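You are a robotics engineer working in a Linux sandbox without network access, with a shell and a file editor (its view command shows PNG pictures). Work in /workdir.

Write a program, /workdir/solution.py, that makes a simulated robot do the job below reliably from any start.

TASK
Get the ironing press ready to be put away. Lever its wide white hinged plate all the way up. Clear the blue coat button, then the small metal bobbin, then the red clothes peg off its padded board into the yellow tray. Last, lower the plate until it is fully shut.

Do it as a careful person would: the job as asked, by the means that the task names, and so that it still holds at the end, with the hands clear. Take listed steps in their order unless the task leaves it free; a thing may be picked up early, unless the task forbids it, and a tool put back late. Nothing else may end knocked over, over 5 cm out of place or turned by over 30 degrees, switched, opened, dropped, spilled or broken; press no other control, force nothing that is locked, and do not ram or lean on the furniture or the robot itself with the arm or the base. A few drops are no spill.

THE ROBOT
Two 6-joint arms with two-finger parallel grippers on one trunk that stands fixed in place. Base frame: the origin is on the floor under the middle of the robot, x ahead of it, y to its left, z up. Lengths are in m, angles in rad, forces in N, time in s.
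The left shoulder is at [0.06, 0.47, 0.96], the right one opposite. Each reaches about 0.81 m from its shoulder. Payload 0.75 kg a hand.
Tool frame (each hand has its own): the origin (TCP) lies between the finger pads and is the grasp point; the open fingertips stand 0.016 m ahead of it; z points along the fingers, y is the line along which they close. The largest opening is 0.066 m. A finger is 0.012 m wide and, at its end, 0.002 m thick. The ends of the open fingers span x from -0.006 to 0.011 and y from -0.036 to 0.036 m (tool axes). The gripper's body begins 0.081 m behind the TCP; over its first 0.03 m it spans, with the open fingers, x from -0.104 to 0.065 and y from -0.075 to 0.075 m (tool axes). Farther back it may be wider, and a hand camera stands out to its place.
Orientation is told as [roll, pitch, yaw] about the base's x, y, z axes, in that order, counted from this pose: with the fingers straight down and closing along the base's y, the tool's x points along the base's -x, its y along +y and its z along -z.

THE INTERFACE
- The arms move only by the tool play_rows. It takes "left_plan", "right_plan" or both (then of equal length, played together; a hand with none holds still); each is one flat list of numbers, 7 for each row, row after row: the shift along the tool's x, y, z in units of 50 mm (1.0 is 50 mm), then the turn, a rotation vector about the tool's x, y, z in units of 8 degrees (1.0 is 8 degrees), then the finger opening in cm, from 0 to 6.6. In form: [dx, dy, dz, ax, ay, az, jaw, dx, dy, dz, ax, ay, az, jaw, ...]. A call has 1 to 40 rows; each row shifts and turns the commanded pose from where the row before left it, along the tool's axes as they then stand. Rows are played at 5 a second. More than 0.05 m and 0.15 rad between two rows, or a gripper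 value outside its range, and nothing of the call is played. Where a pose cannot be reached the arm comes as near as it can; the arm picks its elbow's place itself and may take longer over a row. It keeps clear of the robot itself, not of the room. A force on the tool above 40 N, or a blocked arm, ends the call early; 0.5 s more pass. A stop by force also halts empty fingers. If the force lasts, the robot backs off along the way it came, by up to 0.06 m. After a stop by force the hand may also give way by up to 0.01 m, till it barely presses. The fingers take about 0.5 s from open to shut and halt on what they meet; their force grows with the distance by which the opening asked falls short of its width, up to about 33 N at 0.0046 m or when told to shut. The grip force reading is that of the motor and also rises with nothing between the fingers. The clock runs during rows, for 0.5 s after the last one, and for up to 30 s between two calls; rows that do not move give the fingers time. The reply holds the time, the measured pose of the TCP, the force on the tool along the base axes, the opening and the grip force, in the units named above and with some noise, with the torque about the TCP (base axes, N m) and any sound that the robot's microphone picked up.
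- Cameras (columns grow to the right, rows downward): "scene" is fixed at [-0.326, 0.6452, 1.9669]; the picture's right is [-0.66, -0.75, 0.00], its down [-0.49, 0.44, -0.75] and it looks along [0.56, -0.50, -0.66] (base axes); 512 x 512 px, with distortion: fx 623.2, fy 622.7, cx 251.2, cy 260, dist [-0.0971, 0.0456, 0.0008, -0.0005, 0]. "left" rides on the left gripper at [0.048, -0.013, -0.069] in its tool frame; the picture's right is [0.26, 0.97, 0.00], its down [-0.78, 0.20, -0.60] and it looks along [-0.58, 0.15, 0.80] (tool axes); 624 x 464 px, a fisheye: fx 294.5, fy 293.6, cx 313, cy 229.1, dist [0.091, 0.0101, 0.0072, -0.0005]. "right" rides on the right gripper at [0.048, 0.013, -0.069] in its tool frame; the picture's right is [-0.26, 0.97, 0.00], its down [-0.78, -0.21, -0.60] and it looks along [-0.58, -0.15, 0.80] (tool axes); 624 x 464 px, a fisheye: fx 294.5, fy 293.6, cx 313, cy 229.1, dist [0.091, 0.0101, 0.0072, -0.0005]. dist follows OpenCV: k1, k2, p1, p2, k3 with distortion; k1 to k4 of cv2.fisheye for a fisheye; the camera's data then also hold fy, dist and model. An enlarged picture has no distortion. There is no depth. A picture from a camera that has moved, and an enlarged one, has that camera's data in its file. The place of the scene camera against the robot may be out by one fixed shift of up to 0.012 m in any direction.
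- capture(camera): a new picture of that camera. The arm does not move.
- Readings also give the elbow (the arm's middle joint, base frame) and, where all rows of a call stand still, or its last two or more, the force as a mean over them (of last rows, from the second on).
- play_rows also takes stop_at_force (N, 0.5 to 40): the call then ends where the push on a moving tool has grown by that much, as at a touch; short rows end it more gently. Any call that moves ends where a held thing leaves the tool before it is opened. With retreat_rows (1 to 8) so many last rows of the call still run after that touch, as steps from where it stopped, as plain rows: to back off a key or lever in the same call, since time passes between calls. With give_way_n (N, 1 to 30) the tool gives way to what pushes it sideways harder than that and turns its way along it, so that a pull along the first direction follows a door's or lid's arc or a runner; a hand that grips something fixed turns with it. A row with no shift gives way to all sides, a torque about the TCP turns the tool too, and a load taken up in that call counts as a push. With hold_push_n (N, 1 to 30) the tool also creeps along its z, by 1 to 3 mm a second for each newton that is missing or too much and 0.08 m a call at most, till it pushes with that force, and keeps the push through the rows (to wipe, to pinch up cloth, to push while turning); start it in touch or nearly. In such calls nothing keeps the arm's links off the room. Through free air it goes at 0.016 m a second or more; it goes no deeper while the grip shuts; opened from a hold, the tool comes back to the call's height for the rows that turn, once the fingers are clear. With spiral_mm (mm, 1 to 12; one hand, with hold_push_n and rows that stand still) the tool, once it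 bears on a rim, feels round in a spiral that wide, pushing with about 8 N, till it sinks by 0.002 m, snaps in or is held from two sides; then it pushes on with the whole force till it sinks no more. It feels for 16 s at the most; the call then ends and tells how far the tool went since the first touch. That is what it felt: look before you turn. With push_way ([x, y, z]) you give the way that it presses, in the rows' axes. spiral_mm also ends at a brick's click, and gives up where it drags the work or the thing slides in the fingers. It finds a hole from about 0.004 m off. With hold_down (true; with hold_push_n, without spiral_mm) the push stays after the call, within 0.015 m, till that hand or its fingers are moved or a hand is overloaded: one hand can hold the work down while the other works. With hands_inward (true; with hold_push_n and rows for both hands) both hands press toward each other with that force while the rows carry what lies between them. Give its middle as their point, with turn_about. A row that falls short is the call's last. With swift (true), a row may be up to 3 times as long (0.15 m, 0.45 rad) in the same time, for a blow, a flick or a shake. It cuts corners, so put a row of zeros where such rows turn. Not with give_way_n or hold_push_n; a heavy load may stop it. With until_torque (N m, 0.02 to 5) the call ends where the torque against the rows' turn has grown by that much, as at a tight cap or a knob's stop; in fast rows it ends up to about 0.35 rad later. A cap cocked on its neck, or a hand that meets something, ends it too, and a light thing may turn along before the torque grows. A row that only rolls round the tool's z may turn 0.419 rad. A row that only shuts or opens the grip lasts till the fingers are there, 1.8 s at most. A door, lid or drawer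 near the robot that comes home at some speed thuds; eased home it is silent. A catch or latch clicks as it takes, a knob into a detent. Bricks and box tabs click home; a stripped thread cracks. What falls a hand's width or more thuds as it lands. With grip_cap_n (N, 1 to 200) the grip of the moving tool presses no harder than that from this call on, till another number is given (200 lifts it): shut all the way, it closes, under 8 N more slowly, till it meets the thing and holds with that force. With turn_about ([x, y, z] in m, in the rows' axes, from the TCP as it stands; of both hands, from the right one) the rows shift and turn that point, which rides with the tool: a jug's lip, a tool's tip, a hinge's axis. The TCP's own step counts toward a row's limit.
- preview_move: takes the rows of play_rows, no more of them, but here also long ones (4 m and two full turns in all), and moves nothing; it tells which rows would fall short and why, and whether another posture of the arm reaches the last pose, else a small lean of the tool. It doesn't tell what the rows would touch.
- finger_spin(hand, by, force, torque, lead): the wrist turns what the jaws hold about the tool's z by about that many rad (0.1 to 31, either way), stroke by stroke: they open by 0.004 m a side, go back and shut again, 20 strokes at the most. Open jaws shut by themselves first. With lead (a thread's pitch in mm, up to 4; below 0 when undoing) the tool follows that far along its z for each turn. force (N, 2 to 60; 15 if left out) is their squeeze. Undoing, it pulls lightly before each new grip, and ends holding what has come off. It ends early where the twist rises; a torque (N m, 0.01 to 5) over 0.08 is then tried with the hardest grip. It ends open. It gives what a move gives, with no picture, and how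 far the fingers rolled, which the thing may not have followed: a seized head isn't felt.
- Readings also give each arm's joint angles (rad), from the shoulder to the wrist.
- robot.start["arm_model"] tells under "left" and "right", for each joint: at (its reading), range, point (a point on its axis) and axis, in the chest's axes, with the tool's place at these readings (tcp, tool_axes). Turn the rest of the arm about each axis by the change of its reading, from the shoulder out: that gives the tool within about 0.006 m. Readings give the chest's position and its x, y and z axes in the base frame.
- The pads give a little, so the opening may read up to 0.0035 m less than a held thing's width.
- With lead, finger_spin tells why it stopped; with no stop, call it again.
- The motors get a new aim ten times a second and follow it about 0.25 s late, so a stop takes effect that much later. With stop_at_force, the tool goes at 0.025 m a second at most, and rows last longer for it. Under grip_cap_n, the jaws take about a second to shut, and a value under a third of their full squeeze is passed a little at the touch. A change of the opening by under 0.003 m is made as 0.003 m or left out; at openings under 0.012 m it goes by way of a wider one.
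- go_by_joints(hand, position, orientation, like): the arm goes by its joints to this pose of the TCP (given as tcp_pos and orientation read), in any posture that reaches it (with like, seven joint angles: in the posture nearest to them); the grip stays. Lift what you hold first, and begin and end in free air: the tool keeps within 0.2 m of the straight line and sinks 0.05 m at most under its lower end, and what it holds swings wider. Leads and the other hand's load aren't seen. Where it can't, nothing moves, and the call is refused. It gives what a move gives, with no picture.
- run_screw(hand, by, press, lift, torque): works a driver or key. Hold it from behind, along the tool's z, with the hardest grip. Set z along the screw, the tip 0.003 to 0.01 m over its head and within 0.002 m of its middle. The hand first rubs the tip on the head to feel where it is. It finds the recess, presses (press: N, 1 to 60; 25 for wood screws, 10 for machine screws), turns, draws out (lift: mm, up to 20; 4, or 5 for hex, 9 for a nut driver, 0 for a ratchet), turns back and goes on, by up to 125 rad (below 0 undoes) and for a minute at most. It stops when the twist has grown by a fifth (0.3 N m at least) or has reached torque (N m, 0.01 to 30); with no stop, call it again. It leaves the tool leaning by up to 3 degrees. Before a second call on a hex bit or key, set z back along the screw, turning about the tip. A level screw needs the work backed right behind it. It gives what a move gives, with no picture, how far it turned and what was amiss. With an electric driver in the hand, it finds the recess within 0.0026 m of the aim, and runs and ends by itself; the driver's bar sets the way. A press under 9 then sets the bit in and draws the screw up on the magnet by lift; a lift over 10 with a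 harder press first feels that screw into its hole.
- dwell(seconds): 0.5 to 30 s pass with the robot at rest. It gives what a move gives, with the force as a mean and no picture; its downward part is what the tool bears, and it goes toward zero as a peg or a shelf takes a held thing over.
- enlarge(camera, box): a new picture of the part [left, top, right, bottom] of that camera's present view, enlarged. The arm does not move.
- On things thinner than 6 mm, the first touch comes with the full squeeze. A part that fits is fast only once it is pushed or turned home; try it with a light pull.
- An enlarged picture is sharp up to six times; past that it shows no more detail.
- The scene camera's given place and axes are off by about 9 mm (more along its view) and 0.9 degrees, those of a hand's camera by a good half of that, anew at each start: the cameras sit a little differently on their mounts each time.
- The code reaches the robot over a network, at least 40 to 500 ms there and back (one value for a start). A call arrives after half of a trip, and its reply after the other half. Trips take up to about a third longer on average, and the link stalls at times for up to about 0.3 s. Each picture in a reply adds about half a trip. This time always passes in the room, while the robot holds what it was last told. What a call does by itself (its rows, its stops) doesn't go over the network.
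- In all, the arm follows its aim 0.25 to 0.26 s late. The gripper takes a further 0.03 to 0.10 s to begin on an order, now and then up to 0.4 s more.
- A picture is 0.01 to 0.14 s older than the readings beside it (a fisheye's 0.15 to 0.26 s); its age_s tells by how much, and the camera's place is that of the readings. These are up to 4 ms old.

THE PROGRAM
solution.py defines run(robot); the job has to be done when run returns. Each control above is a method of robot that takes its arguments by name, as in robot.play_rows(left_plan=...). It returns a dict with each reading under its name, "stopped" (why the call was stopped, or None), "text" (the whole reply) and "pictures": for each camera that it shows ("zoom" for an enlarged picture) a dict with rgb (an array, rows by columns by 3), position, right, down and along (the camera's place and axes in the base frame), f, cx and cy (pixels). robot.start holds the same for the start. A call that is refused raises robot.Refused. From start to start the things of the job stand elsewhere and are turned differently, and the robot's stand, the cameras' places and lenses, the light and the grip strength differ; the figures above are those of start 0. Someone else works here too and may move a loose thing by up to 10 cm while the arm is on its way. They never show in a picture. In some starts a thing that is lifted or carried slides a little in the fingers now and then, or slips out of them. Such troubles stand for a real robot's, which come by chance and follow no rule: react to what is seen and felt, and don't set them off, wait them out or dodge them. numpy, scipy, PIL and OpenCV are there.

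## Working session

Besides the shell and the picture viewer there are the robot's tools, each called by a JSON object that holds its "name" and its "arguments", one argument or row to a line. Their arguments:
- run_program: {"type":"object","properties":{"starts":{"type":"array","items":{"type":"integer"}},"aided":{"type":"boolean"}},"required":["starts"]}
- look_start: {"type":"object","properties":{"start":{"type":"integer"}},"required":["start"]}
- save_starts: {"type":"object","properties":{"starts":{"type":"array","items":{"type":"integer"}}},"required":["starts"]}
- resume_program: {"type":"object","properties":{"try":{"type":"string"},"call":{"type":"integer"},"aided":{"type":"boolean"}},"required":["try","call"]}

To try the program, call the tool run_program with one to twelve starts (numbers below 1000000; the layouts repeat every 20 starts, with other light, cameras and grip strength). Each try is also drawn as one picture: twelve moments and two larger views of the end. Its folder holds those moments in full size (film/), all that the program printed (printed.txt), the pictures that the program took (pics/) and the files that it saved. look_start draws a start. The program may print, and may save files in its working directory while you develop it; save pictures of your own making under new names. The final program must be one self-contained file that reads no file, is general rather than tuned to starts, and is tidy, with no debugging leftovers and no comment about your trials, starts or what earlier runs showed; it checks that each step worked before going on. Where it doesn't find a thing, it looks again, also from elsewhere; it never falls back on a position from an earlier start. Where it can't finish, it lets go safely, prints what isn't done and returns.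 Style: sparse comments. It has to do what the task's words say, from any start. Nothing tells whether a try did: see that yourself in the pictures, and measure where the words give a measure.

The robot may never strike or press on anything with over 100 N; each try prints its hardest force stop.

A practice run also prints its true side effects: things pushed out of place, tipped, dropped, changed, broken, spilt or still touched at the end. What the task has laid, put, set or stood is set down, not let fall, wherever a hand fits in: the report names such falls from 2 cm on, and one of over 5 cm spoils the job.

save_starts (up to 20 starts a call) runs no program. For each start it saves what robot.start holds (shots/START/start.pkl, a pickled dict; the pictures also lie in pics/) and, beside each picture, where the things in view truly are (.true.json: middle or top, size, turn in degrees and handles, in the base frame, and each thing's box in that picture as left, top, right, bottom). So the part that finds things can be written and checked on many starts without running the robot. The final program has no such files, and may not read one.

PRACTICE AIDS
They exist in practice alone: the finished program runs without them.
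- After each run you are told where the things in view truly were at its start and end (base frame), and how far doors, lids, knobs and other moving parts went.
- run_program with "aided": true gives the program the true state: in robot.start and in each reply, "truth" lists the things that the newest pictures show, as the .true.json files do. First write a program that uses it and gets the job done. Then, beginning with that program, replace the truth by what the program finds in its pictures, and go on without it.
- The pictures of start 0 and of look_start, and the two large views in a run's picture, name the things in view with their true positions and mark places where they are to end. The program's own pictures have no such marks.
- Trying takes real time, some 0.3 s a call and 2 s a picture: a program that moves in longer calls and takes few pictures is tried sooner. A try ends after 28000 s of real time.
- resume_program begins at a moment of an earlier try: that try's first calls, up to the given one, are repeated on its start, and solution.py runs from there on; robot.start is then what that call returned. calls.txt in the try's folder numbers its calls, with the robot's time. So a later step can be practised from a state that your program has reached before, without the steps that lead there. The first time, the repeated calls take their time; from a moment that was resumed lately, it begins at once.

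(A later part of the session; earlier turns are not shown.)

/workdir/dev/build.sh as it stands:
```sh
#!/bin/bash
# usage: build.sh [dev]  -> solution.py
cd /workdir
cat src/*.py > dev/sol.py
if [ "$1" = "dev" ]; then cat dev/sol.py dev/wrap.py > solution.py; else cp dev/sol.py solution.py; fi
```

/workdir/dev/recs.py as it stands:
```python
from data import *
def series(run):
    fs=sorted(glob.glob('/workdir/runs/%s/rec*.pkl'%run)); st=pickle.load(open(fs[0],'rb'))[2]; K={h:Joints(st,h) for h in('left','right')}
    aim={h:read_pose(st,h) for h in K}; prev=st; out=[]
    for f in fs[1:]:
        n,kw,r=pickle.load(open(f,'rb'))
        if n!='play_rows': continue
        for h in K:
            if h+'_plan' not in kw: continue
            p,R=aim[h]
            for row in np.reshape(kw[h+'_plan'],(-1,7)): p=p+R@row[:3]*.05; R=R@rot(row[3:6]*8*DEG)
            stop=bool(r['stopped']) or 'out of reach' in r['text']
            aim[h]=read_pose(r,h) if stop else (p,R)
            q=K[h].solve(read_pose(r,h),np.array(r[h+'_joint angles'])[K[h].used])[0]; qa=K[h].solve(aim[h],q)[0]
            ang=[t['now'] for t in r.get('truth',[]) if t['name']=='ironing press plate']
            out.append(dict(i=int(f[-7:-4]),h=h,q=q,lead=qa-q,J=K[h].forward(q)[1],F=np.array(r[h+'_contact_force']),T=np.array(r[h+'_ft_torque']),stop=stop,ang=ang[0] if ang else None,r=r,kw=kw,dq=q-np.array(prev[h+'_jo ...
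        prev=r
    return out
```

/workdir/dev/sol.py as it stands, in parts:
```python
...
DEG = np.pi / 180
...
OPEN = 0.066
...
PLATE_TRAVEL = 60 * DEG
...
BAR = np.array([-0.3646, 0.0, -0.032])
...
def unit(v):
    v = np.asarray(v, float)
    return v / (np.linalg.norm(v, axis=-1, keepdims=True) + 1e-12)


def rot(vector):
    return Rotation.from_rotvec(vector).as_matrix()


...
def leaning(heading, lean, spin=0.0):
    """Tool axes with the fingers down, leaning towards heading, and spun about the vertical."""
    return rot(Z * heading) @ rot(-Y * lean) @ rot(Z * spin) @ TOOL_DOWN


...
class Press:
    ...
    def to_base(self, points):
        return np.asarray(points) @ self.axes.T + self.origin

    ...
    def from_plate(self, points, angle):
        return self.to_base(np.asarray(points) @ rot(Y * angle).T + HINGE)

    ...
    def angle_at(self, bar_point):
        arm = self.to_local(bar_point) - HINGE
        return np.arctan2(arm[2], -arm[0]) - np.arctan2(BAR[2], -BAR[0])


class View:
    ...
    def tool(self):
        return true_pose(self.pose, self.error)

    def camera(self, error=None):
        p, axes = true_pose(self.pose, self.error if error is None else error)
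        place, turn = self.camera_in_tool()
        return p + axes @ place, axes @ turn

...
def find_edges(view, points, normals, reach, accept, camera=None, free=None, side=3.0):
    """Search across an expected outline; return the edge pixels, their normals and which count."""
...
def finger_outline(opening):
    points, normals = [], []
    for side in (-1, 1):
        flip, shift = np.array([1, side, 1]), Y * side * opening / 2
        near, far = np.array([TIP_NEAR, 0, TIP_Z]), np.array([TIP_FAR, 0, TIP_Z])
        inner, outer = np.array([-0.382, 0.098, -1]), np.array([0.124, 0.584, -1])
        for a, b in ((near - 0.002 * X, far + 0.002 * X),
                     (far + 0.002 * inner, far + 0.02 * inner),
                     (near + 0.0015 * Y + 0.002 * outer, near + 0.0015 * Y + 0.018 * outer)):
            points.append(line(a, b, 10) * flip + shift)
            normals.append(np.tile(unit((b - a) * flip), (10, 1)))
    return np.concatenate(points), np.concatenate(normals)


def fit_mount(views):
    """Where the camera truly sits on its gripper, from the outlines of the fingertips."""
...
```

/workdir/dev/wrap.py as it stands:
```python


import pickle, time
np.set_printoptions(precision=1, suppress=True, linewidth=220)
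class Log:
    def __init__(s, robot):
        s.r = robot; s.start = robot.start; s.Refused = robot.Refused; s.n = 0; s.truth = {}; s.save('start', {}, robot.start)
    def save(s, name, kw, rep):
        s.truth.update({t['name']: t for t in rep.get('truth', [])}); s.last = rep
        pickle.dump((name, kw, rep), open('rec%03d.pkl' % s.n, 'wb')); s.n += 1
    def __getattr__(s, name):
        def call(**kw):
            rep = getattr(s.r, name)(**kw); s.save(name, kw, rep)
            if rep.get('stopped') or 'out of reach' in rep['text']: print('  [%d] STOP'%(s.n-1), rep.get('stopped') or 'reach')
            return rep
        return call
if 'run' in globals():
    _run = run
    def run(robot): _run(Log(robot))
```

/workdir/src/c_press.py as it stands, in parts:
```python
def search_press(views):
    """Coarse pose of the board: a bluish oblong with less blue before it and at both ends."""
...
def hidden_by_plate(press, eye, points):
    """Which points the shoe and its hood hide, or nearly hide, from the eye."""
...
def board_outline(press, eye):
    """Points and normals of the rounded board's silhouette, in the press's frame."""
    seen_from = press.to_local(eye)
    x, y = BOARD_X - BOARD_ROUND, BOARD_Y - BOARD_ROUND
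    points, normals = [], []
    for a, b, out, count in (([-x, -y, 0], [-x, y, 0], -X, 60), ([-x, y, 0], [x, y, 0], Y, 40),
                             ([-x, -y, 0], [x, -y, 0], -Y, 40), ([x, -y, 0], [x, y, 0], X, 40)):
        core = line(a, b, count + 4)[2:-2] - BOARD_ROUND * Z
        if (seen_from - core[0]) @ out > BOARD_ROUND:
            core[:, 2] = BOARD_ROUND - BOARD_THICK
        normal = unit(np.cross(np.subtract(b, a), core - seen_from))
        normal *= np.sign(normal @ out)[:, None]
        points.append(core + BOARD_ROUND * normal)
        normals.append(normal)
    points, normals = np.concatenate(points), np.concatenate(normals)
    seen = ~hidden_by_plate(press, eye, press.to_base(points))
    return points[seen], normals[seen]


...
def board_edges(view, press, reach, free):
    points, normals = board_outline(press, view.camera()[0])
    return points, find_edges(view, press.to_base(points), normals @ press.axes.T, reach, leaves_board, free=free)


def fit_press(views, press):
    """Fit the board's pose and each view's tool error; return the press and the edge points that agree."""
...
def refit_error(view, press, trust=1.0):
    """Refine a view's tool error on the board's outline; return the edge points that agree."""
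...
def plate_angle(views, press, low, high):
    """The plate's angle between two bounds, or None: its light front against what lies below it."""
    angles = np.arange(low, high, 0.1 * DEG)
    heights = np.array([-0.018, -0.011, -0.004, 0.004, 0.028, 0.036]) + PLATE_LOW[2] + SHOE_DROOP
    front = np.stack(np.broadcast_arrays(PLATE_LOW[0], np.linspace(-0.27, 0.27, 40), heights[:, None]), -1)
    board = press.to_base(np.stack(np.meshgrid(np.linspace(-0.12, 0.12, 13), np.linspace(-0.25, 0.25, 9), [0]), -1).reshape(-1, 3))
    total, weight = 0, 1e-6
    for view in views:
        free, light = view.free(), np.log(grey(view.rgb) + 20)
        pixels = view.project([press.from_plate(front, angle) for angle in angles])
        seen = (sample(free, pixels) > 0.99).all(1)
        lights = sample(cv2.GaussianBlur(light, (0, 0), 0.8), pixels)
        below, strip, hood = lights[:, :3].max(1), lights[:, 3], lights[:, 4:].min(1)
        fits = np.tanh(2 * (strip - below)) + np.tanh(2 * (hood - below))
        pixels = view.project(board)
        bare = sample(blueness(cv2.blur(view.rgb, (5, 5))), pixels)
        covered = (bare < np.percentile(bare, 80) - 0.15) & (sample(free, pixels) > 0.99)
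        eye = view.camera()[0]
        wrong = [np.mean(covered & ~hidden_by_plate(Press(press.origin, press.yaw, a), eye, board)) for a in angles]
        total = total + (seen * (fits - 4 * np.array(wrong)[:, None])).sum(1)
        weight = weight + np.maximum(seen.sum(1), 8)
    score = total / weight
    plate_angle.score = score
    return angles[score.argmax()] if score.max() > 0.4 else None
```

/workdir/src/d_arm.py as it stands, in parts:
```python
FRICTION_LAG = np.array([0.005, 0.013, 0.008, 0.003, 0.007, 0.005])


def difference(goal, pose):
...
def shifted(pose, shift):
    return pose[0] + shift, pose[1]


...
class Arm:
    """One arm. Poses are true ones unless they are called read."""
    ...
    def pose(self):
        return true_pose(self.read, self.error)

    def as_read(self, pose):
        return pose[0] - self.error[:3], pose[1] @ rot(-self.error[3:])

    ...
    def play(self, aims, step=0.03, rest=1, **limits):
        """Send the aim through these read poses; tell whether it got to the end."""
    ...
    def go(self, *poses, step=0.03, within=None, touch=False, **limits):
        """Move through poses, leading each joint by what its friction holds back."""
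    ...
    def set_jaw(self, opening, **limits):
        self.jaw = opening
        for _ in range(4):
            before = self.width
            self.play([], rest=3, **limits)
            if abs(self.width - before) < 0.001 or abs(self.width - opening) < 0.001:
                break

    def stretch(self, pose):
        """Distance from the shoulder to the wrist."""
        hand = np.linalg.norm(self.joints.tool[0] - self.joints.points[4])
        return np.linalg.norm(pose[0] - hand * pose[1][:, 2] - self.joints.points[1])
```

```bash
cd /workdir && sed -e 's/stopped in row/row/; s/(right hand).*limit at/lim/; s/(the readings.*//' runs/009_start10/printed.txt | head -34; echo; sed -e 's/stopped in row/row/; s/(right hand).*limit at/lim/; s/(the readings.*//' runs/009_start7/printed.txt | head -36
```

```text
[572.1  15.2 878. ] 0.06804063885074182 25.50000000000004
grip held 24.2 true 23.9 F [3.6 4.8 0.4] |F| 6 w 0.0163 [0.4, 1.28, -0.95, 1.21]
   look: expected 25.5 seen 24.8 true 23.9 score 1.47
   shift [-5.5 59.4  5.9]
turned 0.27 held 24.9 true 23.8 F [-8.3  2.3  8.5] |F| 12 w 0.0148 [0.4, 1.28, -0.95, 1.18]
  [14] STOP row 8 lim 40 N 
relaxed held 24.9 true 23.8 F [1.3 5.3 1.9] |F| 6 w 0.0146 [0.4, 1.27, -0.93, 1.18]
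   look: expected 24.9 seen 24.8 true 23.8 score 1.42
   shift [ 2.1 55.9 -1.4]
turned 0.27 held 24.4 true 23.4 F [ -7.6 -19.6  -8.7] |F| 23 w 0.0131 [0.4, 1.31, -0.95, 1.16]
  [18] STOP row 11 lim 40 N 
relaxed held 27.0 true 26.0 F [ 4.7 12.1  5.9] |F| 14 w 0.0131 [0.41, 1.23, -0.89, 1.19]
   look: expected 27.0 seen 26.7 true 26.0 score 1.36
   shift [-0.4 59.7 -1.9]
turned 0.28 held 25.7 true 25.0 F [ -6.7 -22.9 -19. ] |F| 31 w 0.0125 [0.4, 1.28, -0.94, 1.17]
  [22] STOP row 6 lim 40 N 
relaxed held 26.2 true 25.6 F [ 4.3 11.3  5.3] |F| 13 w 0.0125 [0.4, 1.26, -0.92, 1.18]
   look: expected 26.2 seen 26.1 true 25.5 score 1.36
   shift [-0.3 63.2 -0.6]
turned 0.27 held 25.2 true 24.7 F [ -6.2 -23.7 -17.7] |F| 30 w 0.0122 [0.4, 1.29, -0.94, 1.17]
  [26] STOP row 6 lim 40 N 
relaxed held 25.6 true 25.0 F [ 5.3 12.9  7.8] |F| 16 w 0.0122 [0.4, 1.27, -0.92, 1.18]
   look: expected 25.6 seen 25.9 true 25.0 score 1.37
   shift [ 0.3 64.4  1.9]
turned 0.27 held 25.1 true 24.2 F [ -5.6 -24.5 -18. ] |F| 31 w 0.012 [0.4, 1.3, -0.95, 1.16]
  [30] STOP row 6 lim 40 N 
relaxed held 25.4 true 24.5 F [1.1 3.4 1.2] |F| 4 w 0.012 [0.41, 1.27, -0.92, 1.17]
   look: expected 25.4 seen 25.4 true 24.5 score 1.35
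   shift [ 0.  64.6 -0. ]
turned 0.27 held 24.4 true 23.5 F [ -6.4 -25.5 -19. ] |F| 32 w 0.0118 [0.41, 1.3, -0.95, 1.17]
  [34] STOP row 5 lim 40 N 
relaxed held 24.7 true 23.9 F [2.1 4.5 2.7] |F| 6 w 0.0118 [0.41, 1.28, -0.92, 1.18]
   look: expected 24.7 seen 24.7 true 23.9 score 1.36
   shift [ 0.3 65.6 -0.1]

[549.6  -6.  879.6] -1.3768076472116626 25.20000000000004
grip held 25.0 true 24.9 F [ 1.6 11.3  6.3] |F| 13 w 0.0119 [0.42, 1.24, -0.92, 1.41]
   look: expected 25.2 seen 25.2 true 24.9 score 1.49
   shift [13.8 57.5 -3.8]
turned 0.26 held 24.6 true 24.3 F [10.3 19.7  3. ] |F| 22 w 0.0119 [0.37, 1.34, -0.97, 1.31]
stroke to 50.1 swing 0.95 held 43.5 true 42.9 F [-2.1 21.5 -7.7] |F| 23 w 0.011 [0.17, 1.46, -0.98, 0.48]
relaxed held 43.5 true 42.9 F [ 0.4 -3.9  0.8] |F| 4 w 0.0108 [0.17, 1.46, -0.99, 0.49]
   look: expected 43.5 seen 43.2 true 42.9 score 1.47
   shift [-5.6 41.3  2. ]
  [15] STOP row 12 lim 40 N 
turned 0.29 held 40.8 true 41.0 F [ 4.7 15.9 12.7] |F| 21 w 0.0097 [0.42, 0.97, -0.87, 1.32]
  [16] STOP row 4 lim 40 N 
relaxed held 40.8 true 41.0 F [ 7.2 15.4 11.2] |F| 20 w 0.0097 [0.44, 0.93, -0.85, 1.36]
   look: expected 40.8 seen 41.3 true 41.0 score 1.43
   shift [ 5.7 53.2 -0.2]
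  [19] STOP row 17 lim 40 N 
turned 0.45 held 38.9 true 38.5 F [ 0.9 -0.2 -0.8] |F| 1 w 0.0104 [0.29, 1.23, -0.91, 1.13]
  [20] STOP row 4 lim 40 N 
relaxed held 39.5 true 39.1 F [4.  9.2 7.2] |F| 12 w 0.0104 [0.29, 1.22, -0.92, 1.13]
   look: expected 39.5 seen 39.1 true 39.1 score 1.27
   shift [ 0.3 62.1 -3.3]
  [23] STOP row 15 lim 40 N 
turned 0.43 held 36.8 true 36.8 F [ 3.9 10.9  9. ] |F| 15 w 0.0106 [0.29, 1.25, -0.93, 1.18]
  [24] STOP row 5 lim 40 N 
relaxed held 38.1 true 38.1 F [4.2 7.5 6.1] |F| 11 w 0.0106 [0.29, 1.23, -0.92, 1.17]
   look: expected 38.1 seen 37.7 true 38.1 score 0.88
   shift [-1.3 64.5 -2.2]
  [27] STOP row 16 lim 40 N 
turned 0.41 held 35.7 true 36.1 F [3.2 8.6 7.3] |F| 12 w 0.011 [0.29, 1.26, -0.94, 1.19]
  [28] STOP row 4 lim 40 N 
relaxed held 36.6 true 37.0 F [ 5.4 10.   7.5] |F| 14 w 0.011 [0.29, 1.25, -0.94, 1.19]
   look: expected 36.6 seen 36.4 true 37.0 score 0.81
   shift [-0.6 65.4 -1.1]
turned 0.39 held 34.7 true 35.2 F [ -8.1 -28.2 -23.8] |F| 38 w 0.0113 [0.29, 1.28, -0.94, 1.2]
  [32] STOP row 4 lim 40 N 
relaxed held 34.7 true 35.2 F [1.8 4.9 3.1] |F| 6 w 0.0112 [0.29, 1.27, -0.93, 1.2]
```

```bash
cd /workdir/dev && cat > t15.py <<'E'
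from recs import *
for run,hi in (('009_start10',34),('009_start7',22)):
    for e in series(run):
        if e['h']=='right' and 4<e['i']<hi:
            print('%2d'%e['i'],'lead',np.round(e['lead']*1000).astype(int),'dp',e['dp']*1000,'dq',np.round(e['dq']*1000).astype(int),'F',e['F'],'T',np.round(e['T'],2).tolist(),e['ang'],'STOP' if e['stop'] else '')
E
python t15.py; sed -n 1,12p ../runs/009_start10/calls.txt | cut -c1-200
```

```text
 5 lead [ -3  -8 -10   8  -3  -6] dp [ 0.4 -0.   6.2] dq [ 274  855 -461 -707   -8 -560] F [ -3.9 -19.1  -7.5] T [0.21, 0.08, 0.18] 25.0 
 6 lead [-5 -6  5  9 -7 -1] dp [ 0.8 -1.3  0.6] dq [-157   76   27    3 -168   18] F [-2.6 -4.2  1.7] T [-0.11, -0.03, -0.15] 25.0 
 7 lead [ -2 -22  -8   7  -8  -3] dp [-0.4  0.  13.6] dq [ 10   1  -5   2   1 -14] F [-3.4 -8.8 -6.2] T [-0.01, 0.04, -0.12] 25.0 
 8 lead [ -2 -22  -4   1  -9   5] dp [ 0.  -0.8 13.1] dq [ 2  0 -4 -6  0  2] F [-0.3  0.3 -2.2] T [-0.09, 0.18, -0.1] 25.0 
 9 lead [ -2 -22   8   2  -8   5] dp [-0.6 -2.5  8.4] dq [ 0  0  1 12 -1  1] F [ 4.2 12.7  4.2] T [-0.15, -0.07, -0.15] 25.0 
10 lead [  0 -22   6   7  -7   3] dp [-1.7 -1.6  8.7] dq [-2  0  1 -4  0 -1] F [3.2 5.3 0.3] T [0.01, -0.03, -0.03] 23.9 
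11 lead [ -1 -22   5   8  -7   2] dp [-1.6 -1.6  8.9] dq [ 1  1 -1 -1  0  0] F [3.6 4.8 0.4] T [-0.03, -0.03, -0.01] 23.9 
13 lead [-16  -1   2 -12 -18 -10] dp [ 8.2 -3.   2. ] dq [ -8   1   8  -1 -31  20] F [-8.3  2.3  8.5] T [-0.09, 0.22, -0.61] 23.8 
14 lead [0 0 0 0 0 0] dp [0. 0. 0.] dq [ -5   4 -15  27  -3 -30] F [2.4 5.9 3.2] T [0.41, 0.01, 0.23] 23.8 STOP
15 lead [ 0  0 -1  0  0 -1] dp [0.1 0.1 0.1] dq [0 0 1 1 0 1] F [1.3 5.3 1.9] T [0.18, -0.07, -0.02] 23.8 
17 lead [  3  -4 -20  -8  13 -16] dp [ 0.4  0.8 10.6] dq [ -9  -3  36 -28 -22  34] F [ -7.6 -19.6  -8.7] T [0.61, -0.42, 0.27] 23.4 
18 lead [0 0 0 0 0 0] dp [0. 0. 0.] dq [-18   7 -80  60  29 -89] F [ 4.8 11.5  6.8] T [0.33, -0.01, 0.06] 26.0 STOP
19 lead [ 0  1 -2  0  2 -2] dp [0.1 0.1 0.1] dq [ 1 -1  2  0 -1  2] F [ 4.7 12.1  5.9] T [0.09, 0.11, -0.27] 26.0 
21 lead [  7  -5 -29 -14   7 -18] dp [-0.3  3.9 15.2] dq [  5  -9  50 -43 -19  47] F [ -6.7 -22.9 -19. ] T [0.65, -0.45, 0.36] 25.0 
22 lead [0 0 0 0 0 0] dp [0. 0. 0.] dq [ -6   4 -24  23  11 -25] F [ 4.9 11.9  6.5] T [-0.06, 0.2, -0.31] 25.6 STOP
23 lead [-1  1 -3  3  2 -2] dp [0.1 0.  0.2] dq [ 0  0  1 -2  1  2] F [ 4.3 11.3  5.3] T [-0.07, 0.18, -0.43] 25.6 
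25 lead [ 11  -5 -30 -14   9 -20] dp [-1.7  5.2 15.7] dq [  4  -1  29 -24  -8  33] F [ -6.2 -23.7 -17.7] T [0.67, -0.45, 0.32] 24.7 
26 lead [0 0 0 0 0 0] dp [0. 0. 0.] dq [ -4   4 -19  17   9 -17] F [ 4.4 12.3  6. ] T [-0.19, 0.24, -0.43] 25.1 STOP
27 lead [ 0  0 -1  0  0  0] dp [0.1 0.  0.1] dq [ 0  1 -2  1  1  0] F [ 5.3 12.9  7.8] T [-0.19, 0.22, -0.43] 25.0 
29 lead [ 12  -5 -35  -7  14 -27] dp [-2.6  5.7 16. ] dq [  5  -3  32 -27 -16  35] F [ -5.6 -24.5 -18. ] T [0.59, -0.46, 0.34] 24.2 
30 lead [0 0 0 0 0 0] dp [0. 0. 0.] dq [ -6   5 -26  31  11 -34] F [0.7 2.6 2.3] T [0.02, -0.04, -0.03] 24.5 STOP
31 lead [ 0 -1  1  0 -2 -1] dp [0.1 0.  0.1] dq [-1  1 -3  0  3  0] F [1.1 3.4 1.2] T [-0.02, -0.01, -0.11] 24.5 
33 lead [ 13 -10 -28 -11   4 -24] dp [-2.8  6.4 17.4] dq [  7   2  24 -27   0  36] F [ -6.4 -25.5 -19. ] T [0.52, -0.42, 0.41] 23.5 
 5 lead [-3 -5 -8 -1 -3 -4] dp [ 1.3 -0.1  4.9] dq [ 315  932 -589 -674  216 -614] F [ -2.6 -20.4  -8.4] T [0.25, 0.13, 0.23] 25.0 
 6 lead [-4  0  6  0 -4  9] dp [ 1.5 -1.3 -1.9] dq [-155   21  113    0 -207   30] F [0.1 3.4 6. ] T [-0.14, 0.16, -0.26] 25.0 
 7 lead [  0 -14   5   2  -7   5] dp [-0.5 -0.8  4.8] dq [8 2 0 0 3 8] F [-0.3 -4.3 -0.6] T [0.2, 0.11, 0.29] 25.0 
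 8 lead [ -1 -12   0  -1  -4  -2] dp [ 0.3 -0.9  6.3] dq [ 0  1  5  5 -1  7] F [ 2.3 12.2  7.1] T [-0.14, 0.19, -0.32] 24.9 
 9 lead [ -1 -12   0  -1  -4  -2] dp [ 0.4 -0.9  6.5] dq [-1  1  2  0 -1  1] F [ 1.6 11.3  6.3] T [-0.14, 0.14, -0.34] 24.9 
11 lead [  5 -38  13   0 -15  -7] dp [-3.8 -1.1 14.7] dq [   6  -47  108  -51 -101   60] F [10.3 19.7  3. ] T [-0.03, 0.3, -0.53] 24.3 
12 lead [-45 -61  -6  -8 -13 -39] dp [ 11.  -26.9  39.9] dq [-241 -200  120  -11 -825 -278] F [-2.1 21.5 -7.7] T [0.36, -0.3, -0.74] 42.9 
13 lead [-3  1  0  4 -5 -7] dp [ 0.7  0.2 -0.4] dq [ 3  0 -1 -3  6  6] F [ 0.4 -3.9  0.8] T [0.47, -0.04, 0.29] 42.9 
15 lead [0 0 0 0 0 0] dp [0. 0. 0.] dq [ 119  251 -490  122  833  -60] F [ 4.7 15.9 12.7] T [-0.13, 0.19, -0.35] 41.0 STOP
16 lead [0 0 0 0 0 0] dp [0. 0. 0.] dq [ -1  21 -45  15  41 -23] F [ 7.9 15.4 11. ] T [-0.05, 0.35, -0.19] 41.0 STOP
17 lead [ 0  1 -2  1  2 -2] dp [0.  0.  0.1] dq [ 1  1  0 -1 -1  2] F [ 7.2 15.4 11.2] T [-0.06, 0.19, -0.2] 41.0 
19 lead [0 0 0 0 0 0] dp [0. 0. 0.] dq [   5 -150  302  -61 -223  126] F [ 0.9 -0.2 -0.8] T [-0.05, -0.1, -0.08] 38.5 STOP
20 lead [0 0 0 0 0 0] dp [0. 0. 0.] dq [ -3   3 -12  -2   2  -7] F [4.  9.9 7.4] T [0.01, 0.18, -0.04] 39.1 STOP
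21 lead [ 0  1 -1  0  2 -2] dp [0.  0.  0.1] dq [-1  0  1  0 -2  2] F [4.  9.2 7.2] T [-0.01, 0.15, -0.1] 39.1 
1 2.9 s play_rows
2 3.2 s capture
3 6.3 s play_rows
4 6.7 s capture
5 12.1 s play_rows
6 14.3 s play_rows
7 15.7 s play_rows
8 17.0 s play_rows
9 18.2 s play_rows
10 21.5 s play_rows
11 22.9 s play_rows
12 23.2 s capture
```

```bash
cd /workdir
cat > src/f_job.py <<'E'
GRIP_ASIDE, GRIP_DEPTH = -0.065, 0.004
BAR_WIDTH_AT_TCP, FINGER_TAPER = 0.0155, 0.21
SWINGS = np.linspace(-0.2, 1.0, 13)
SOFTNESS = 0.0027


class Job:
    def __init__(self, robot):
        self.left, self.right = Arm(robot, "left"), Arm(robot, "right")
        self.robot, self.press = robot, None

    def stand_back(self, arm):
        y, lean = (0.2, 30) if arm is self.left else (-0.25, 35)
        arm.jaw = OPEN
        arm.go((np.array([0.25, y, 1.2]), leaning(-arm.side * 35 * DEG, lean * DEG)))

    def survey(self):
        views = []
        for arm in (self.left, self.right):
            first = arm.view(self.robot.start["pictures"][arm.hand])
            self.stand_back(arm)
            views.append(arm.view())
            arm.mount = views[-1].mount = fit_mount([first, views[-1]])[0]
        press = search_press(views)
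        press.angle = 25 * DEG
        self.press, _ = fit_press(views, press)
        self.press.angle = plate_angle(views, self.press, -3 * DEG, 65 * DEG)
        self.left.error, self.right.error = (view.error for view in views)

    def look_at_plate(self, expected):
        view = self.left.view()
        self.press.angle = expected
        if expected > 30 * DEG:
            refit_error(view, self.press)
            self.left.error = view.error
        angle = plate_angle([view], self.press, expected - 9 * DEG, expected + 9 * DEG)
        print('   look: expected %.1f seen %s true %s score %.2f' % (expected / DEG, angle and round(angle / DEG, 1), self.robot.truth.get('ironing press plate', {}).get('now'), plate_angle.score.max()))
        self.press.angle = expected if angle is None else angle

    def handle_pose(self, angle, swing, depth=GRIP_DEPTH):
        """The right tool on the bar. As swing grows, the wrist comes round towards the shoulder."""
        turn = rot(Y * (42 - 42 * swing) * DEG) @ rot(Z * (46 * swing - 10) * DEG)
        axes = self.press.axes @ turn @ np.array([-Y, -Z, X]).T
        return self.press.from_plate(BAR + GRIP_ASIDE * Y, angle) + depth * axes[:, 2], axes

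    def stretches(self, angle, lead=0.0):
        return np.array([np.linalg.norm(self.right.to_wrist(shifted(self.handle_pose(angle, s), lead))) for s in SWINGS])

    def swing_for(self, angle, stretch, lead=0.0):
        return np.interp(-stretch, -self.stretches(angle, lead), SWINGS)

    def bar_depth(self):
        return (BAR_WIDTH_AT_TCP - self.right.width) / FINGER_TAPER

    def held_bar(self):
        tcp, axes = self.right.pose
        return tcp - np.clip(self.bar_depth(), -0.01, 0.025) * axes[:, 2]

    def report(self, tag):
        arm = self.right
        print(tag, 'held %.1f true %s' % (self.press.angle_at(self.held_bar()) / DEG, self.robot.truth.get('ironing press plate', {}).get('now')), 'F', arm.force, '|F| %.0f' % np.linalg.norm(arm.force), 'w', arm.width, np.round(arm.angles, 2).tolist()[1:5])

    def take_handle(self, stretch):
        arm, angle = self.right, self.press.angle
        self.swing = self.swing_for(angle, stretch)
        axes = self.handle_pose(angle, self.swing)[1]
        clear = -0.009 * (axes[:, 1] @ self.press.axes @ rot(Y * angle) @ X) * axes[:, 1]
        arm.jaw = 0.056
        arm.go(shifted(self.handle_pose(angle, self.swing, -0.075), clear))
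        depth = 0.0
        for _ in range(5):
            arm.go(shifted(self.handle_pose(angle, self.swing, depth), clear), step=0.015, within=0.005)
            arm.set_jaw(0.0, grip_cap_n=15)
            self.report('grip %.2f' % self.swing)
            if 0.008 < arm.width < 0.02 and abs(self.bar_depth() - GRIP_DEPTH) < 0.007:
                break
            depth += 0.012 if arm.width < 0.008 else -0.012 if arm.width > 0.02 else GRIP_DEPTH - self.bar_depth()
            arm.set_jaw(0.045)
        self.look_at_plate(angle)
        self.learn_bar()

    def learn_bar(self):
        shift = (self.press.from_plate(BAR, self.press.angle) - self.held_bar()) @ self.press.axes
        self.right.error[:3] += self.press.axes @ (shift * [1, 0, 1])
        print('   shift', shift * 1000)

    def lift(self, push):
        """Lift with the elbow bending all the way: its friction then takes from the force reading."""
        arm, start, end = self.right, self.press.angle, PLATE_TRAVEL + 2 * DEG
        first = np.linalg.norm(arm.to_wrist(arm.pose))
        count = int((end - start) / (0.7 * DEG)) + 1
        aims, swing = [], self.swing
        for row in range(1, count + 9):
            angle = start + (end - start) * max(row - 8, 0) / count
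            ahead = self.press.axes @ rot(Y * angle) @ unit(np.cross(Y, BAR))
            along = unit(arm.to_wrist(self.handle_pose(angle, swing)))
            lead = np.clip(row / 6 - 0.3, 0, 1) * push * SOFTNESS * (ahead - (ahead @ along) * along) + SAG
            swing = self.swing_for(angle, first - 0.004 * min(row / 3, 1) - 0.006 * row / (count + 8), lead)
            aims.append(arm.as_read(shifted(self.handle_pose(angle, swing), lead)))
        for k in range(0, len(aims), 10):
            if not arm.play(aims[k:k + 10], rest=0):
                break
            self.report('lift %d' % k)
        self.swing = swing
        arm.relax()
        self.report('relaxed')
        self.look_at_plate(self.press.angle_at(self.held_bar()))
        self.learn_bar()

    def raise_plate(self):
        for push in (18, 22, 26, 26):
            self.take_handle(max(0.51, self.stretches(PLATE_TRAVEL + 2 * DEG)[-1] + 0.01))
            self.lift(push)
            self.leave_handle(1)
            self.look_at_plate(self.press.angle)
            if self.press.angle > PLATE_TRAVEL - 0.9 * DEG:
                break

    def leave_handle(self, way):
        """Let go with the finger that could move the plate back the farther from the bar."""
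        arm = self.right
        arm.set_jaw(0.024)
        tcp, axes = arm.pose
        arm.jaw = 0.05
        beside = tcp - way * 0.011 * axes[:, 1] - 0.01 * axes[:, 2]
        arm.go((beside, axes), step=0.005)
        self.report('opened')
        arm.go((beside - 0.065 * axes[:, 2], axes), step=0.015)
        self.report('left')
        self.stand_back(arm)

    def lower_plate(self):
        arm = self.right
        self.take_handle(max(0.51, self.stretches(self.press.angle)[-1] + 0.005))
        start, swing = self.press.angle, self.swing
        for low, high in ((0, 0.4), (0.4, 0.8), (0.8, 1)):
            arm.play([arm.as_read(self.handle_pose(start + part * (-3 * DEG - start), swing + part * (0.25 - swing))) for part in np.linspace(low, high, 24)[1:]])
            self.report('down')
        arm.relax()
        self.leave_handle(-1)
        self.look_at_plate(0.0)
        arm.view()


E
python - <<'E'
s=open('src/d_arm.py').read()
a=s.index('    def stretch(self')
s=s[:a]+'''    def relax(self):
        self.play([shifted(self.read, SAG)], step=0.015)

    def to_wrist(self, pose):
        """From the shoulder to the wrist."""
        hand = np.linalg.norm(self.joints.tool[0] - self.joints.points[4])
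        return pose[0] - hand * pose[1][:, 2] - self.joints.points[1]


'''
s=s.replace("0.007, 0.005])\n","0.007, 0.005])\nSAG = 0.005 * Z\n",1)
open('src/d_arm.py','w').write(s)
s=open('src/c_press.py').read()
s=s.replace("""    points, normals = np.concatenate(points), np.concatenate(normals)
    seen = ~hidden_by_plate(press, eye, press.to_base(points))
    return points[seen], normals[seen]
""","""    return np.concatenate(points), np.concatenate(normals)
""").replace("""    points, normals = board_outline(press, view.camera()[0])
    return points, find_edges(view, press.to_base(points), normals @ press.axes.T, reach, leaves_board, free=free)
""","""    eye = view.camera()[0]
    points, normals = board_outline(press, eye)
    pixels, across, good = find_edges(view, press.to_base(points), normals @ press.axes.T, reach, leaves_board, free=free)
    return points, (pixels, across, good & ~hidden_by_plate(press, eye, press.to_base(points)))
""")
open('src/c_press.py','w').write(s)
E
bash dev/build.sh dev
```

```text
(no output)
```

{"name": "run_program", "arguments": {
  "starts": [10,7],
  "aided": true
}}

```text
start 10: the program ran to its end; ended at 194 s after 100 calls; force stops 5, the hardest at 40 N; side effects: none; picture: runs/010_start10/film.png
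truly, at the start (base frame, m): ironing press plate middle [0.59, 0.01, 0.998], turned to 25.0 degrees (shut 0.0, open 60.0); coat button middle [0.52, 0.03, 0.887], turned 90.0 degrees; battery tray middle [0.39, 0.21, 0.811], turned 90.0 degrees; empty bobbin middle [0.51, 0.11, 0.891], turned 90.0 degrees; clothes peg middle [0.495, 0.2, 0.89], turned 90.0 degrees; sewing machine stitch dial middle [0.548, 0.58, 1.0], turned to 0.0 degrees (shut 0.0, open 180.0); sewing machine handwheel middle [0.62, 0.518, 1.02], turned to 0.0 degrees (shut 0.0, open 360.0); red thread spool middle [0.64, 0.58, 1.106], turned 90.0 degrees; sewing machine run switch middle [0.547, 0.58, 0.905], turned to -0.0 degrees (shut 0.0, open 50.0); bobbin winder spindle middle [0.63, 0.7, 1.083], turned to 0.0 degrees (shut 0.0, open 360.0)
truly, at the end (base frame, m): ironing press plate middle [0.585, 0.01, 0.929], turned to 2.6 degrees (shut 0.0, open 60.0); battery tray middle [0.39, 0.21, 0.811], turned 90.0 degrees
truly, parts that move: ironing press plate turns from 0 (shut) to 60 (open) degrees: 25 at the start, 2.6 to 25 on the way, 2.6 at the end; sewing machine stitch dial turns from 0 (shut) to 180 (open) degrees: 0 at the start, 0 to 0 on the way, 0 at the end; sewing machine handwheel turns from 0 (shut) to 360 (open) degrees: 0 at the start, 0 to 0 on the way, 0 at the end; sewing machine run switch turns from 0 (shut) to 50 (open) degrees: -0 at the start, -0 to -0 on the way, -0 at the end; bobbin winder spindle turns from 0 (shut) to 360 (open) degrees: 0 at the start, 0 to 0 on the way, 0 at the end; ironing press heating shoe turns from -2 (shut) to 2 (open) degrees: 0.7 at the start, -0.8 to 0.7 on the way, -0.8 at the end; right sewing drawer slides from 0 (shut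) to 320 (open) mm: 0 at the start, 0 to 0 on the way, 0 at the end
ght hand): the force on the tool passed its limit at 40 N (the readings are from after the stop); the commanded pose is now the measured one
relaxed held 22.4 true 21.5 F [ -4.6 -16.1 -12.1] |F| 21 w 0.0146 [0.49, 1.12, -0.8, 1.39]
   look: expected 22.4 seen 22.3 true 21.5 score 1.26
   shift [ 0.3 66.5 -0.8]
opened held 23.8 true 21.5 F [ -9.2 -22.1  -8.1] |F| 25 w 0.0498 [0.49, 1.05, -0.79, 1.42]
left held 27.2 true 21.5 F [ -2.1  -9.1 -10.2] |F| 14 w 0.0498 [0.49, 0.92, -0.8, 1.61]
   look: expected 22.3 seen 22.3 true 21.5 score 1.63
grip -0.02 held 21.8 true 20.9 F [ 0.1 -2.1  1.8] |F| 3 w 0.0148 [0.51, 1.08, -0.8, 1.43]
   look: expected 22.3 seen 21.7 true 20.9 score 1.14
   shift [-0.5 65.6 -0.3]
  [56] STOP stopped in row 7 (right hand): the force on the tool passed its limit at 40 N (the readings are from after the stop); the commanded pose is now the measured one
relaxed held 21.6 true 20.8 F [ -7.9 -21.  -14.9] |F| 27 w 0.0148 [0.5, 1.1, -0.79, 1.4]
   look: expected 21.6 seen 21.7 true 20.8 score 1.23
   shift [ 0.5 66.   0.5]
opened held 23.5 true 20.8 F [-10.  -22.6  -9. ] |F| 26 w 0.05 [0.51, 1.03, -0.78, 1.46]
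left held 26.8 true 20.8 F [ -2.  -12.6  -9.5] |F| 16 w 0.05 [0.51, 0.89, -0.79, 1.62]
   look: expected 21.7 seen 21.7 true 20.8 score 1.64
   look: expected 60.0 seen None true 20.8 score -0.83
grip 0.95 held 58.4 true 20.8 F [-3.2 -6.6 -3.7] |F| 8 w 0.0 [0.31, 1.15, -0.73, 0.23]
grip 0.95 held 59.4 true 20.8 F [-4.9 -5.8 -5.2] |F| 9 w 0.0 [0.35, 1.08, -0.66, 0.26]
grip 0.95 held 60.4 true 20.8 F [ 1.   1.4 -1.2] |F| 2 w 0.0 [0.4, 1.01, -0.57, 0.27]
grip 0.95 held 62.2 true 20.8 F [-1.7 -4.3  2.6] |F| 5 w 0.0 [0.46, 0.91, -0.51, 0.3]
grip 0.95 held 63.4 true 20.8 F [-2.3 -5.5 -1.7] |F| 6 w 0.0 [0.52, 0.82, -0.45, 0.33]
   look: expected 60.0 seen None true 20.8 score -1.16
   shift [-50.   34.   -5.9]
down held 34.0 true 20.8 F [13.1 15.   1.4] |F| 20 w 0.0454 [0.28, 1.49, -1.37, 0.53]
down held 10.9 true 5.1 F [ 2.7 -1.8  6.4] |F| 7 w 0.045 [0.41, 1.64, -1.38, 0.79]
  [92] STOP stopped in row 20 (right hand): the force on the tool passed its limit at 40 N (the readings are from after the stop); the commanded pose is now the measured one
down held 8.6 true 2.6 F [0.8 6.2 2.9] |F| 7 w 0.045 [0.46, 1.59, -1.35, 0.85]
opened held 8.8 true 2.6 F [11.9 12.8  3.7] |F| 18 w 0.0485 [0.44, 1.63, -1.39, 0.86]
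left held 9.1 true 2.6 F [ 6.7 15.7 -3.8] |F| 17 w 0.05 [0.35, 1.73, -1.29, 0.97]
   look: expected 0.0 seen 8.9 true 2.6 score 1.63

start 7: the program ran to its end; ended at 176 s after 100 calls; force stops 5, the hardest at 40 N; side effects: none; picture: runs/010_start7/film.png
truly, at the start (base frame, m): ironing press plate middle [0.54, 0.01, 0.998], turned to 25.0 degrees (shut 0.0, open 60.0); coat button middle [0.47, 0.03, 0.887], turned 90.0 degrees; battery tray middle [0.318, 0.179, 0.811], turned 91.0 degrees; empty bobbin middle [0.46, 0.11, 0.891], turned 90.0 degrees; clothes peg middle [0.445, 0.2, 0.89], turned 90.0 degrees; sewing machine stitch dial middle [0.498, 0.58, 1.0], turned to 0.0 degrees (shut 0.0, open 180.0); sewing machine handwheel middle [0.57, 0.518, 1.02], turned to 0.0 degrees (shut 0.0, open 360.0); red thread spool middle [0.59, 0.58, 1.106], turned 90.0 degrees; sewing machine run switch middle [0.497, 0.58, 0.905], turned to -0.0 degrees (shut 0.0, open 50.0); bobbin winder spindle middle [0.58, 0.7, 1.083], turned to 0.0 degrees (shut 0.0, open 360.0); sewing machine middle [0.545, 0.76, 0.97], turned -90.0 degrees
truly, at the end (base frame, m): ironing press plate middle [0.535, 0.01, 0.929], turned to 2.6 degrees (shut 0.0, open 60.0); battery tray middle [0.318, 0.179, 0.811], turned 91.0 degrees; ironing press heat dial middle [0.427, 0.14, 0.834], turned to 0.0 degrees (shut 0.0, open 180.0); ironing press heating shoe middle [0.527, 0.01, 0.9], turned to -0.8 degrees (shut -2.0, open 2.0)
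truly, parts that move: ironing press plate turns from 0 (shut) to 60 (open) degrees: 25 at the start, 2.6 to 25 on the way, 2.6 at the end; sewing machine stitch dial turns from 0 (shut) to 180 (open) degrees: 0 at the start, 0 to 0 on the way, 0 at the end; sewing machine handwheel turns from 0 (shut) to 360 (open) degrees: 0 at the start, 0 to 0 on the way, 0 at the end; sewing machine run switch turns from 0 (shut) to 50 (open) degrees: -0 at the start, -0 to -0 on the way, -0 at the end; bobbin winder spindle turns from 0 (shut) to 360 (open) degrees: 0 at the start, 0 to 0 on the way, 0 at the end; ironing press heating shoe turns from -2 (shut) to 2 (open) degrees: 0.7 at the start, -0.8 to 0.7 on the way, -0.8 at the end; ironing press heat dial turns from 0 (shut) to 180 (open) degrees: 0 at the start, 0 to 0 on the way, 0 at the end; right sewing drawer slides from 0 (shut) to 320 (open) mm: 0 at the start, 0 to 0 on the way, 0 at the end
ight hand): the force on the tool passed its limit at 40 N (the readings are from after the stop); the commanded pose is now the measured one
relaxed held 22.2 true 22.8 F [-0.1 -5.1 -6.6] |F| 8 w 0.0153 [0.4, 1.24, -0.83, 1.44]
   look: expected 22.2 seen 22.3 true 22.8 score 1.37
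   shift [-1.2 65.4  1. ]
opened held 23.8 true 22.8 F [ -6.2 -19.7  -7.2] |F| 22 w 0.0502 [0.4, 1.18, -0.83, 1.48]
left held 26.6 true 22.8 F [-0.2 -5.9 -7.3] |F| 9 w 0.0502 [0.4, 1.06, -0.84, 1.66]
   look: expected 22.3 seen 22.3 true 22.8 score 1.30
grip 0.01 held 21.8 true 22.2 F [ -4.4 -15.4  -0.4] |F| 16 w 0.0149 [0.41, 1.22, -0.84, 1.47]
   look: expected 22.3 seen 22.2 true 22.2 score 1.21
   shift [ 2.5 65.9  1.9]
  [60] STOP stopped in row 9 (right hand): the force on the tool passed its limit at 40 N (the readings are from after the stop); the commanded pose is now the measured one
relaxed held 21.8 true 22.0 F [ -4.9 -18.7 -10.1] |F| 22 w 0.0157 [0.4, 1.24, -0.82, 1.45]
   look: expected 21.8 seen 22.1 true 22.0 score 1.21
   shift [-2.4 67.4  2.7]
opened held 23.6 true 22.0 F [ -6.4 -19.8  -7.2] |F| 22 w 0.0504 [0.4, 1.2, -0.82, 1.48]
left held 27.3 true 22.0 F [ -3.9 -20.9  -9.7] |F| 23 w 0.0504 [0.4, 1.04, -0.82, 1.66]
   look: expected 22.1 seen 22.1 true 22.0 score 1.23
   look: expected 60.0 seen None true 22.0 score -0.41
grip 0.93 held 58.3 true 22.0 F [-1.2 -1.6 -2.7] |F| 3 w 0.0 [0.17, 1.32, -1.1, 0.34]
grip 0.93 held 60.0 true 22.0 F [-6.4 -7.2 -1.2] |F| 10 w 0.0 [0.21, 1.26, -1.05, 0.34]
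grip 0.93 held 60.9 true 22.0 F [-5.3 -6.2  0.1] |F| 8 w 0.0 [0.25, 1.21, -1.02, 0.33]
grip 0.93 held 61.9 true 22.0 F [ 0.7 -0.2 -0.9] |F| 1 w 0.0 [0.3, 1.14, -0.96, 0.35]
grip 0.93 held 63.1 true 22.0 F [-1.7 -3.  -0.1] |F| 3 w 0.0 [0.34, 1.08, -0.88, 0.35]
   look: expected 60.0 seen None true 22.0 score -0.46
   shift [-49.6  33.5  -3.7]
down held 34.7 true 22.0 F [ 8.5 10.8  0.4] |F| 14 w 0.0455 [0.19, 1.6, -1.41, 0.68]
down held 10.6 true 4.5 F [ 4.7 -0.1  6.9] |F| 8 w 0.0452 [0.34, 1.73, -1.36, 0.91]
  [93] STOP stopped in row 18 (right hand): the force on the tool passed its limit at 40 N (the readings are from after the stop); the commanded pose is now the measured one
down held 8.9 true 2.6 F [2.3 5.2 0.8] |F| 6 w 0.0452 [0.39, 1.7, -1.35, 0.95]
opened held 9.2 true 2.6 F [10.8 12.7  5.6] |F| 18 w 0.049 [0.38, 1.72, -1.37, 0.97]
left held 9.6 true 2.6 F [ 5.9 14.8 -4.2] |F| 16 w 0.0502 [0.29, 1.8, -1.26, 1.09]
   look: expected 0.0 seen 8.6 true 2.6 score 1.64
```

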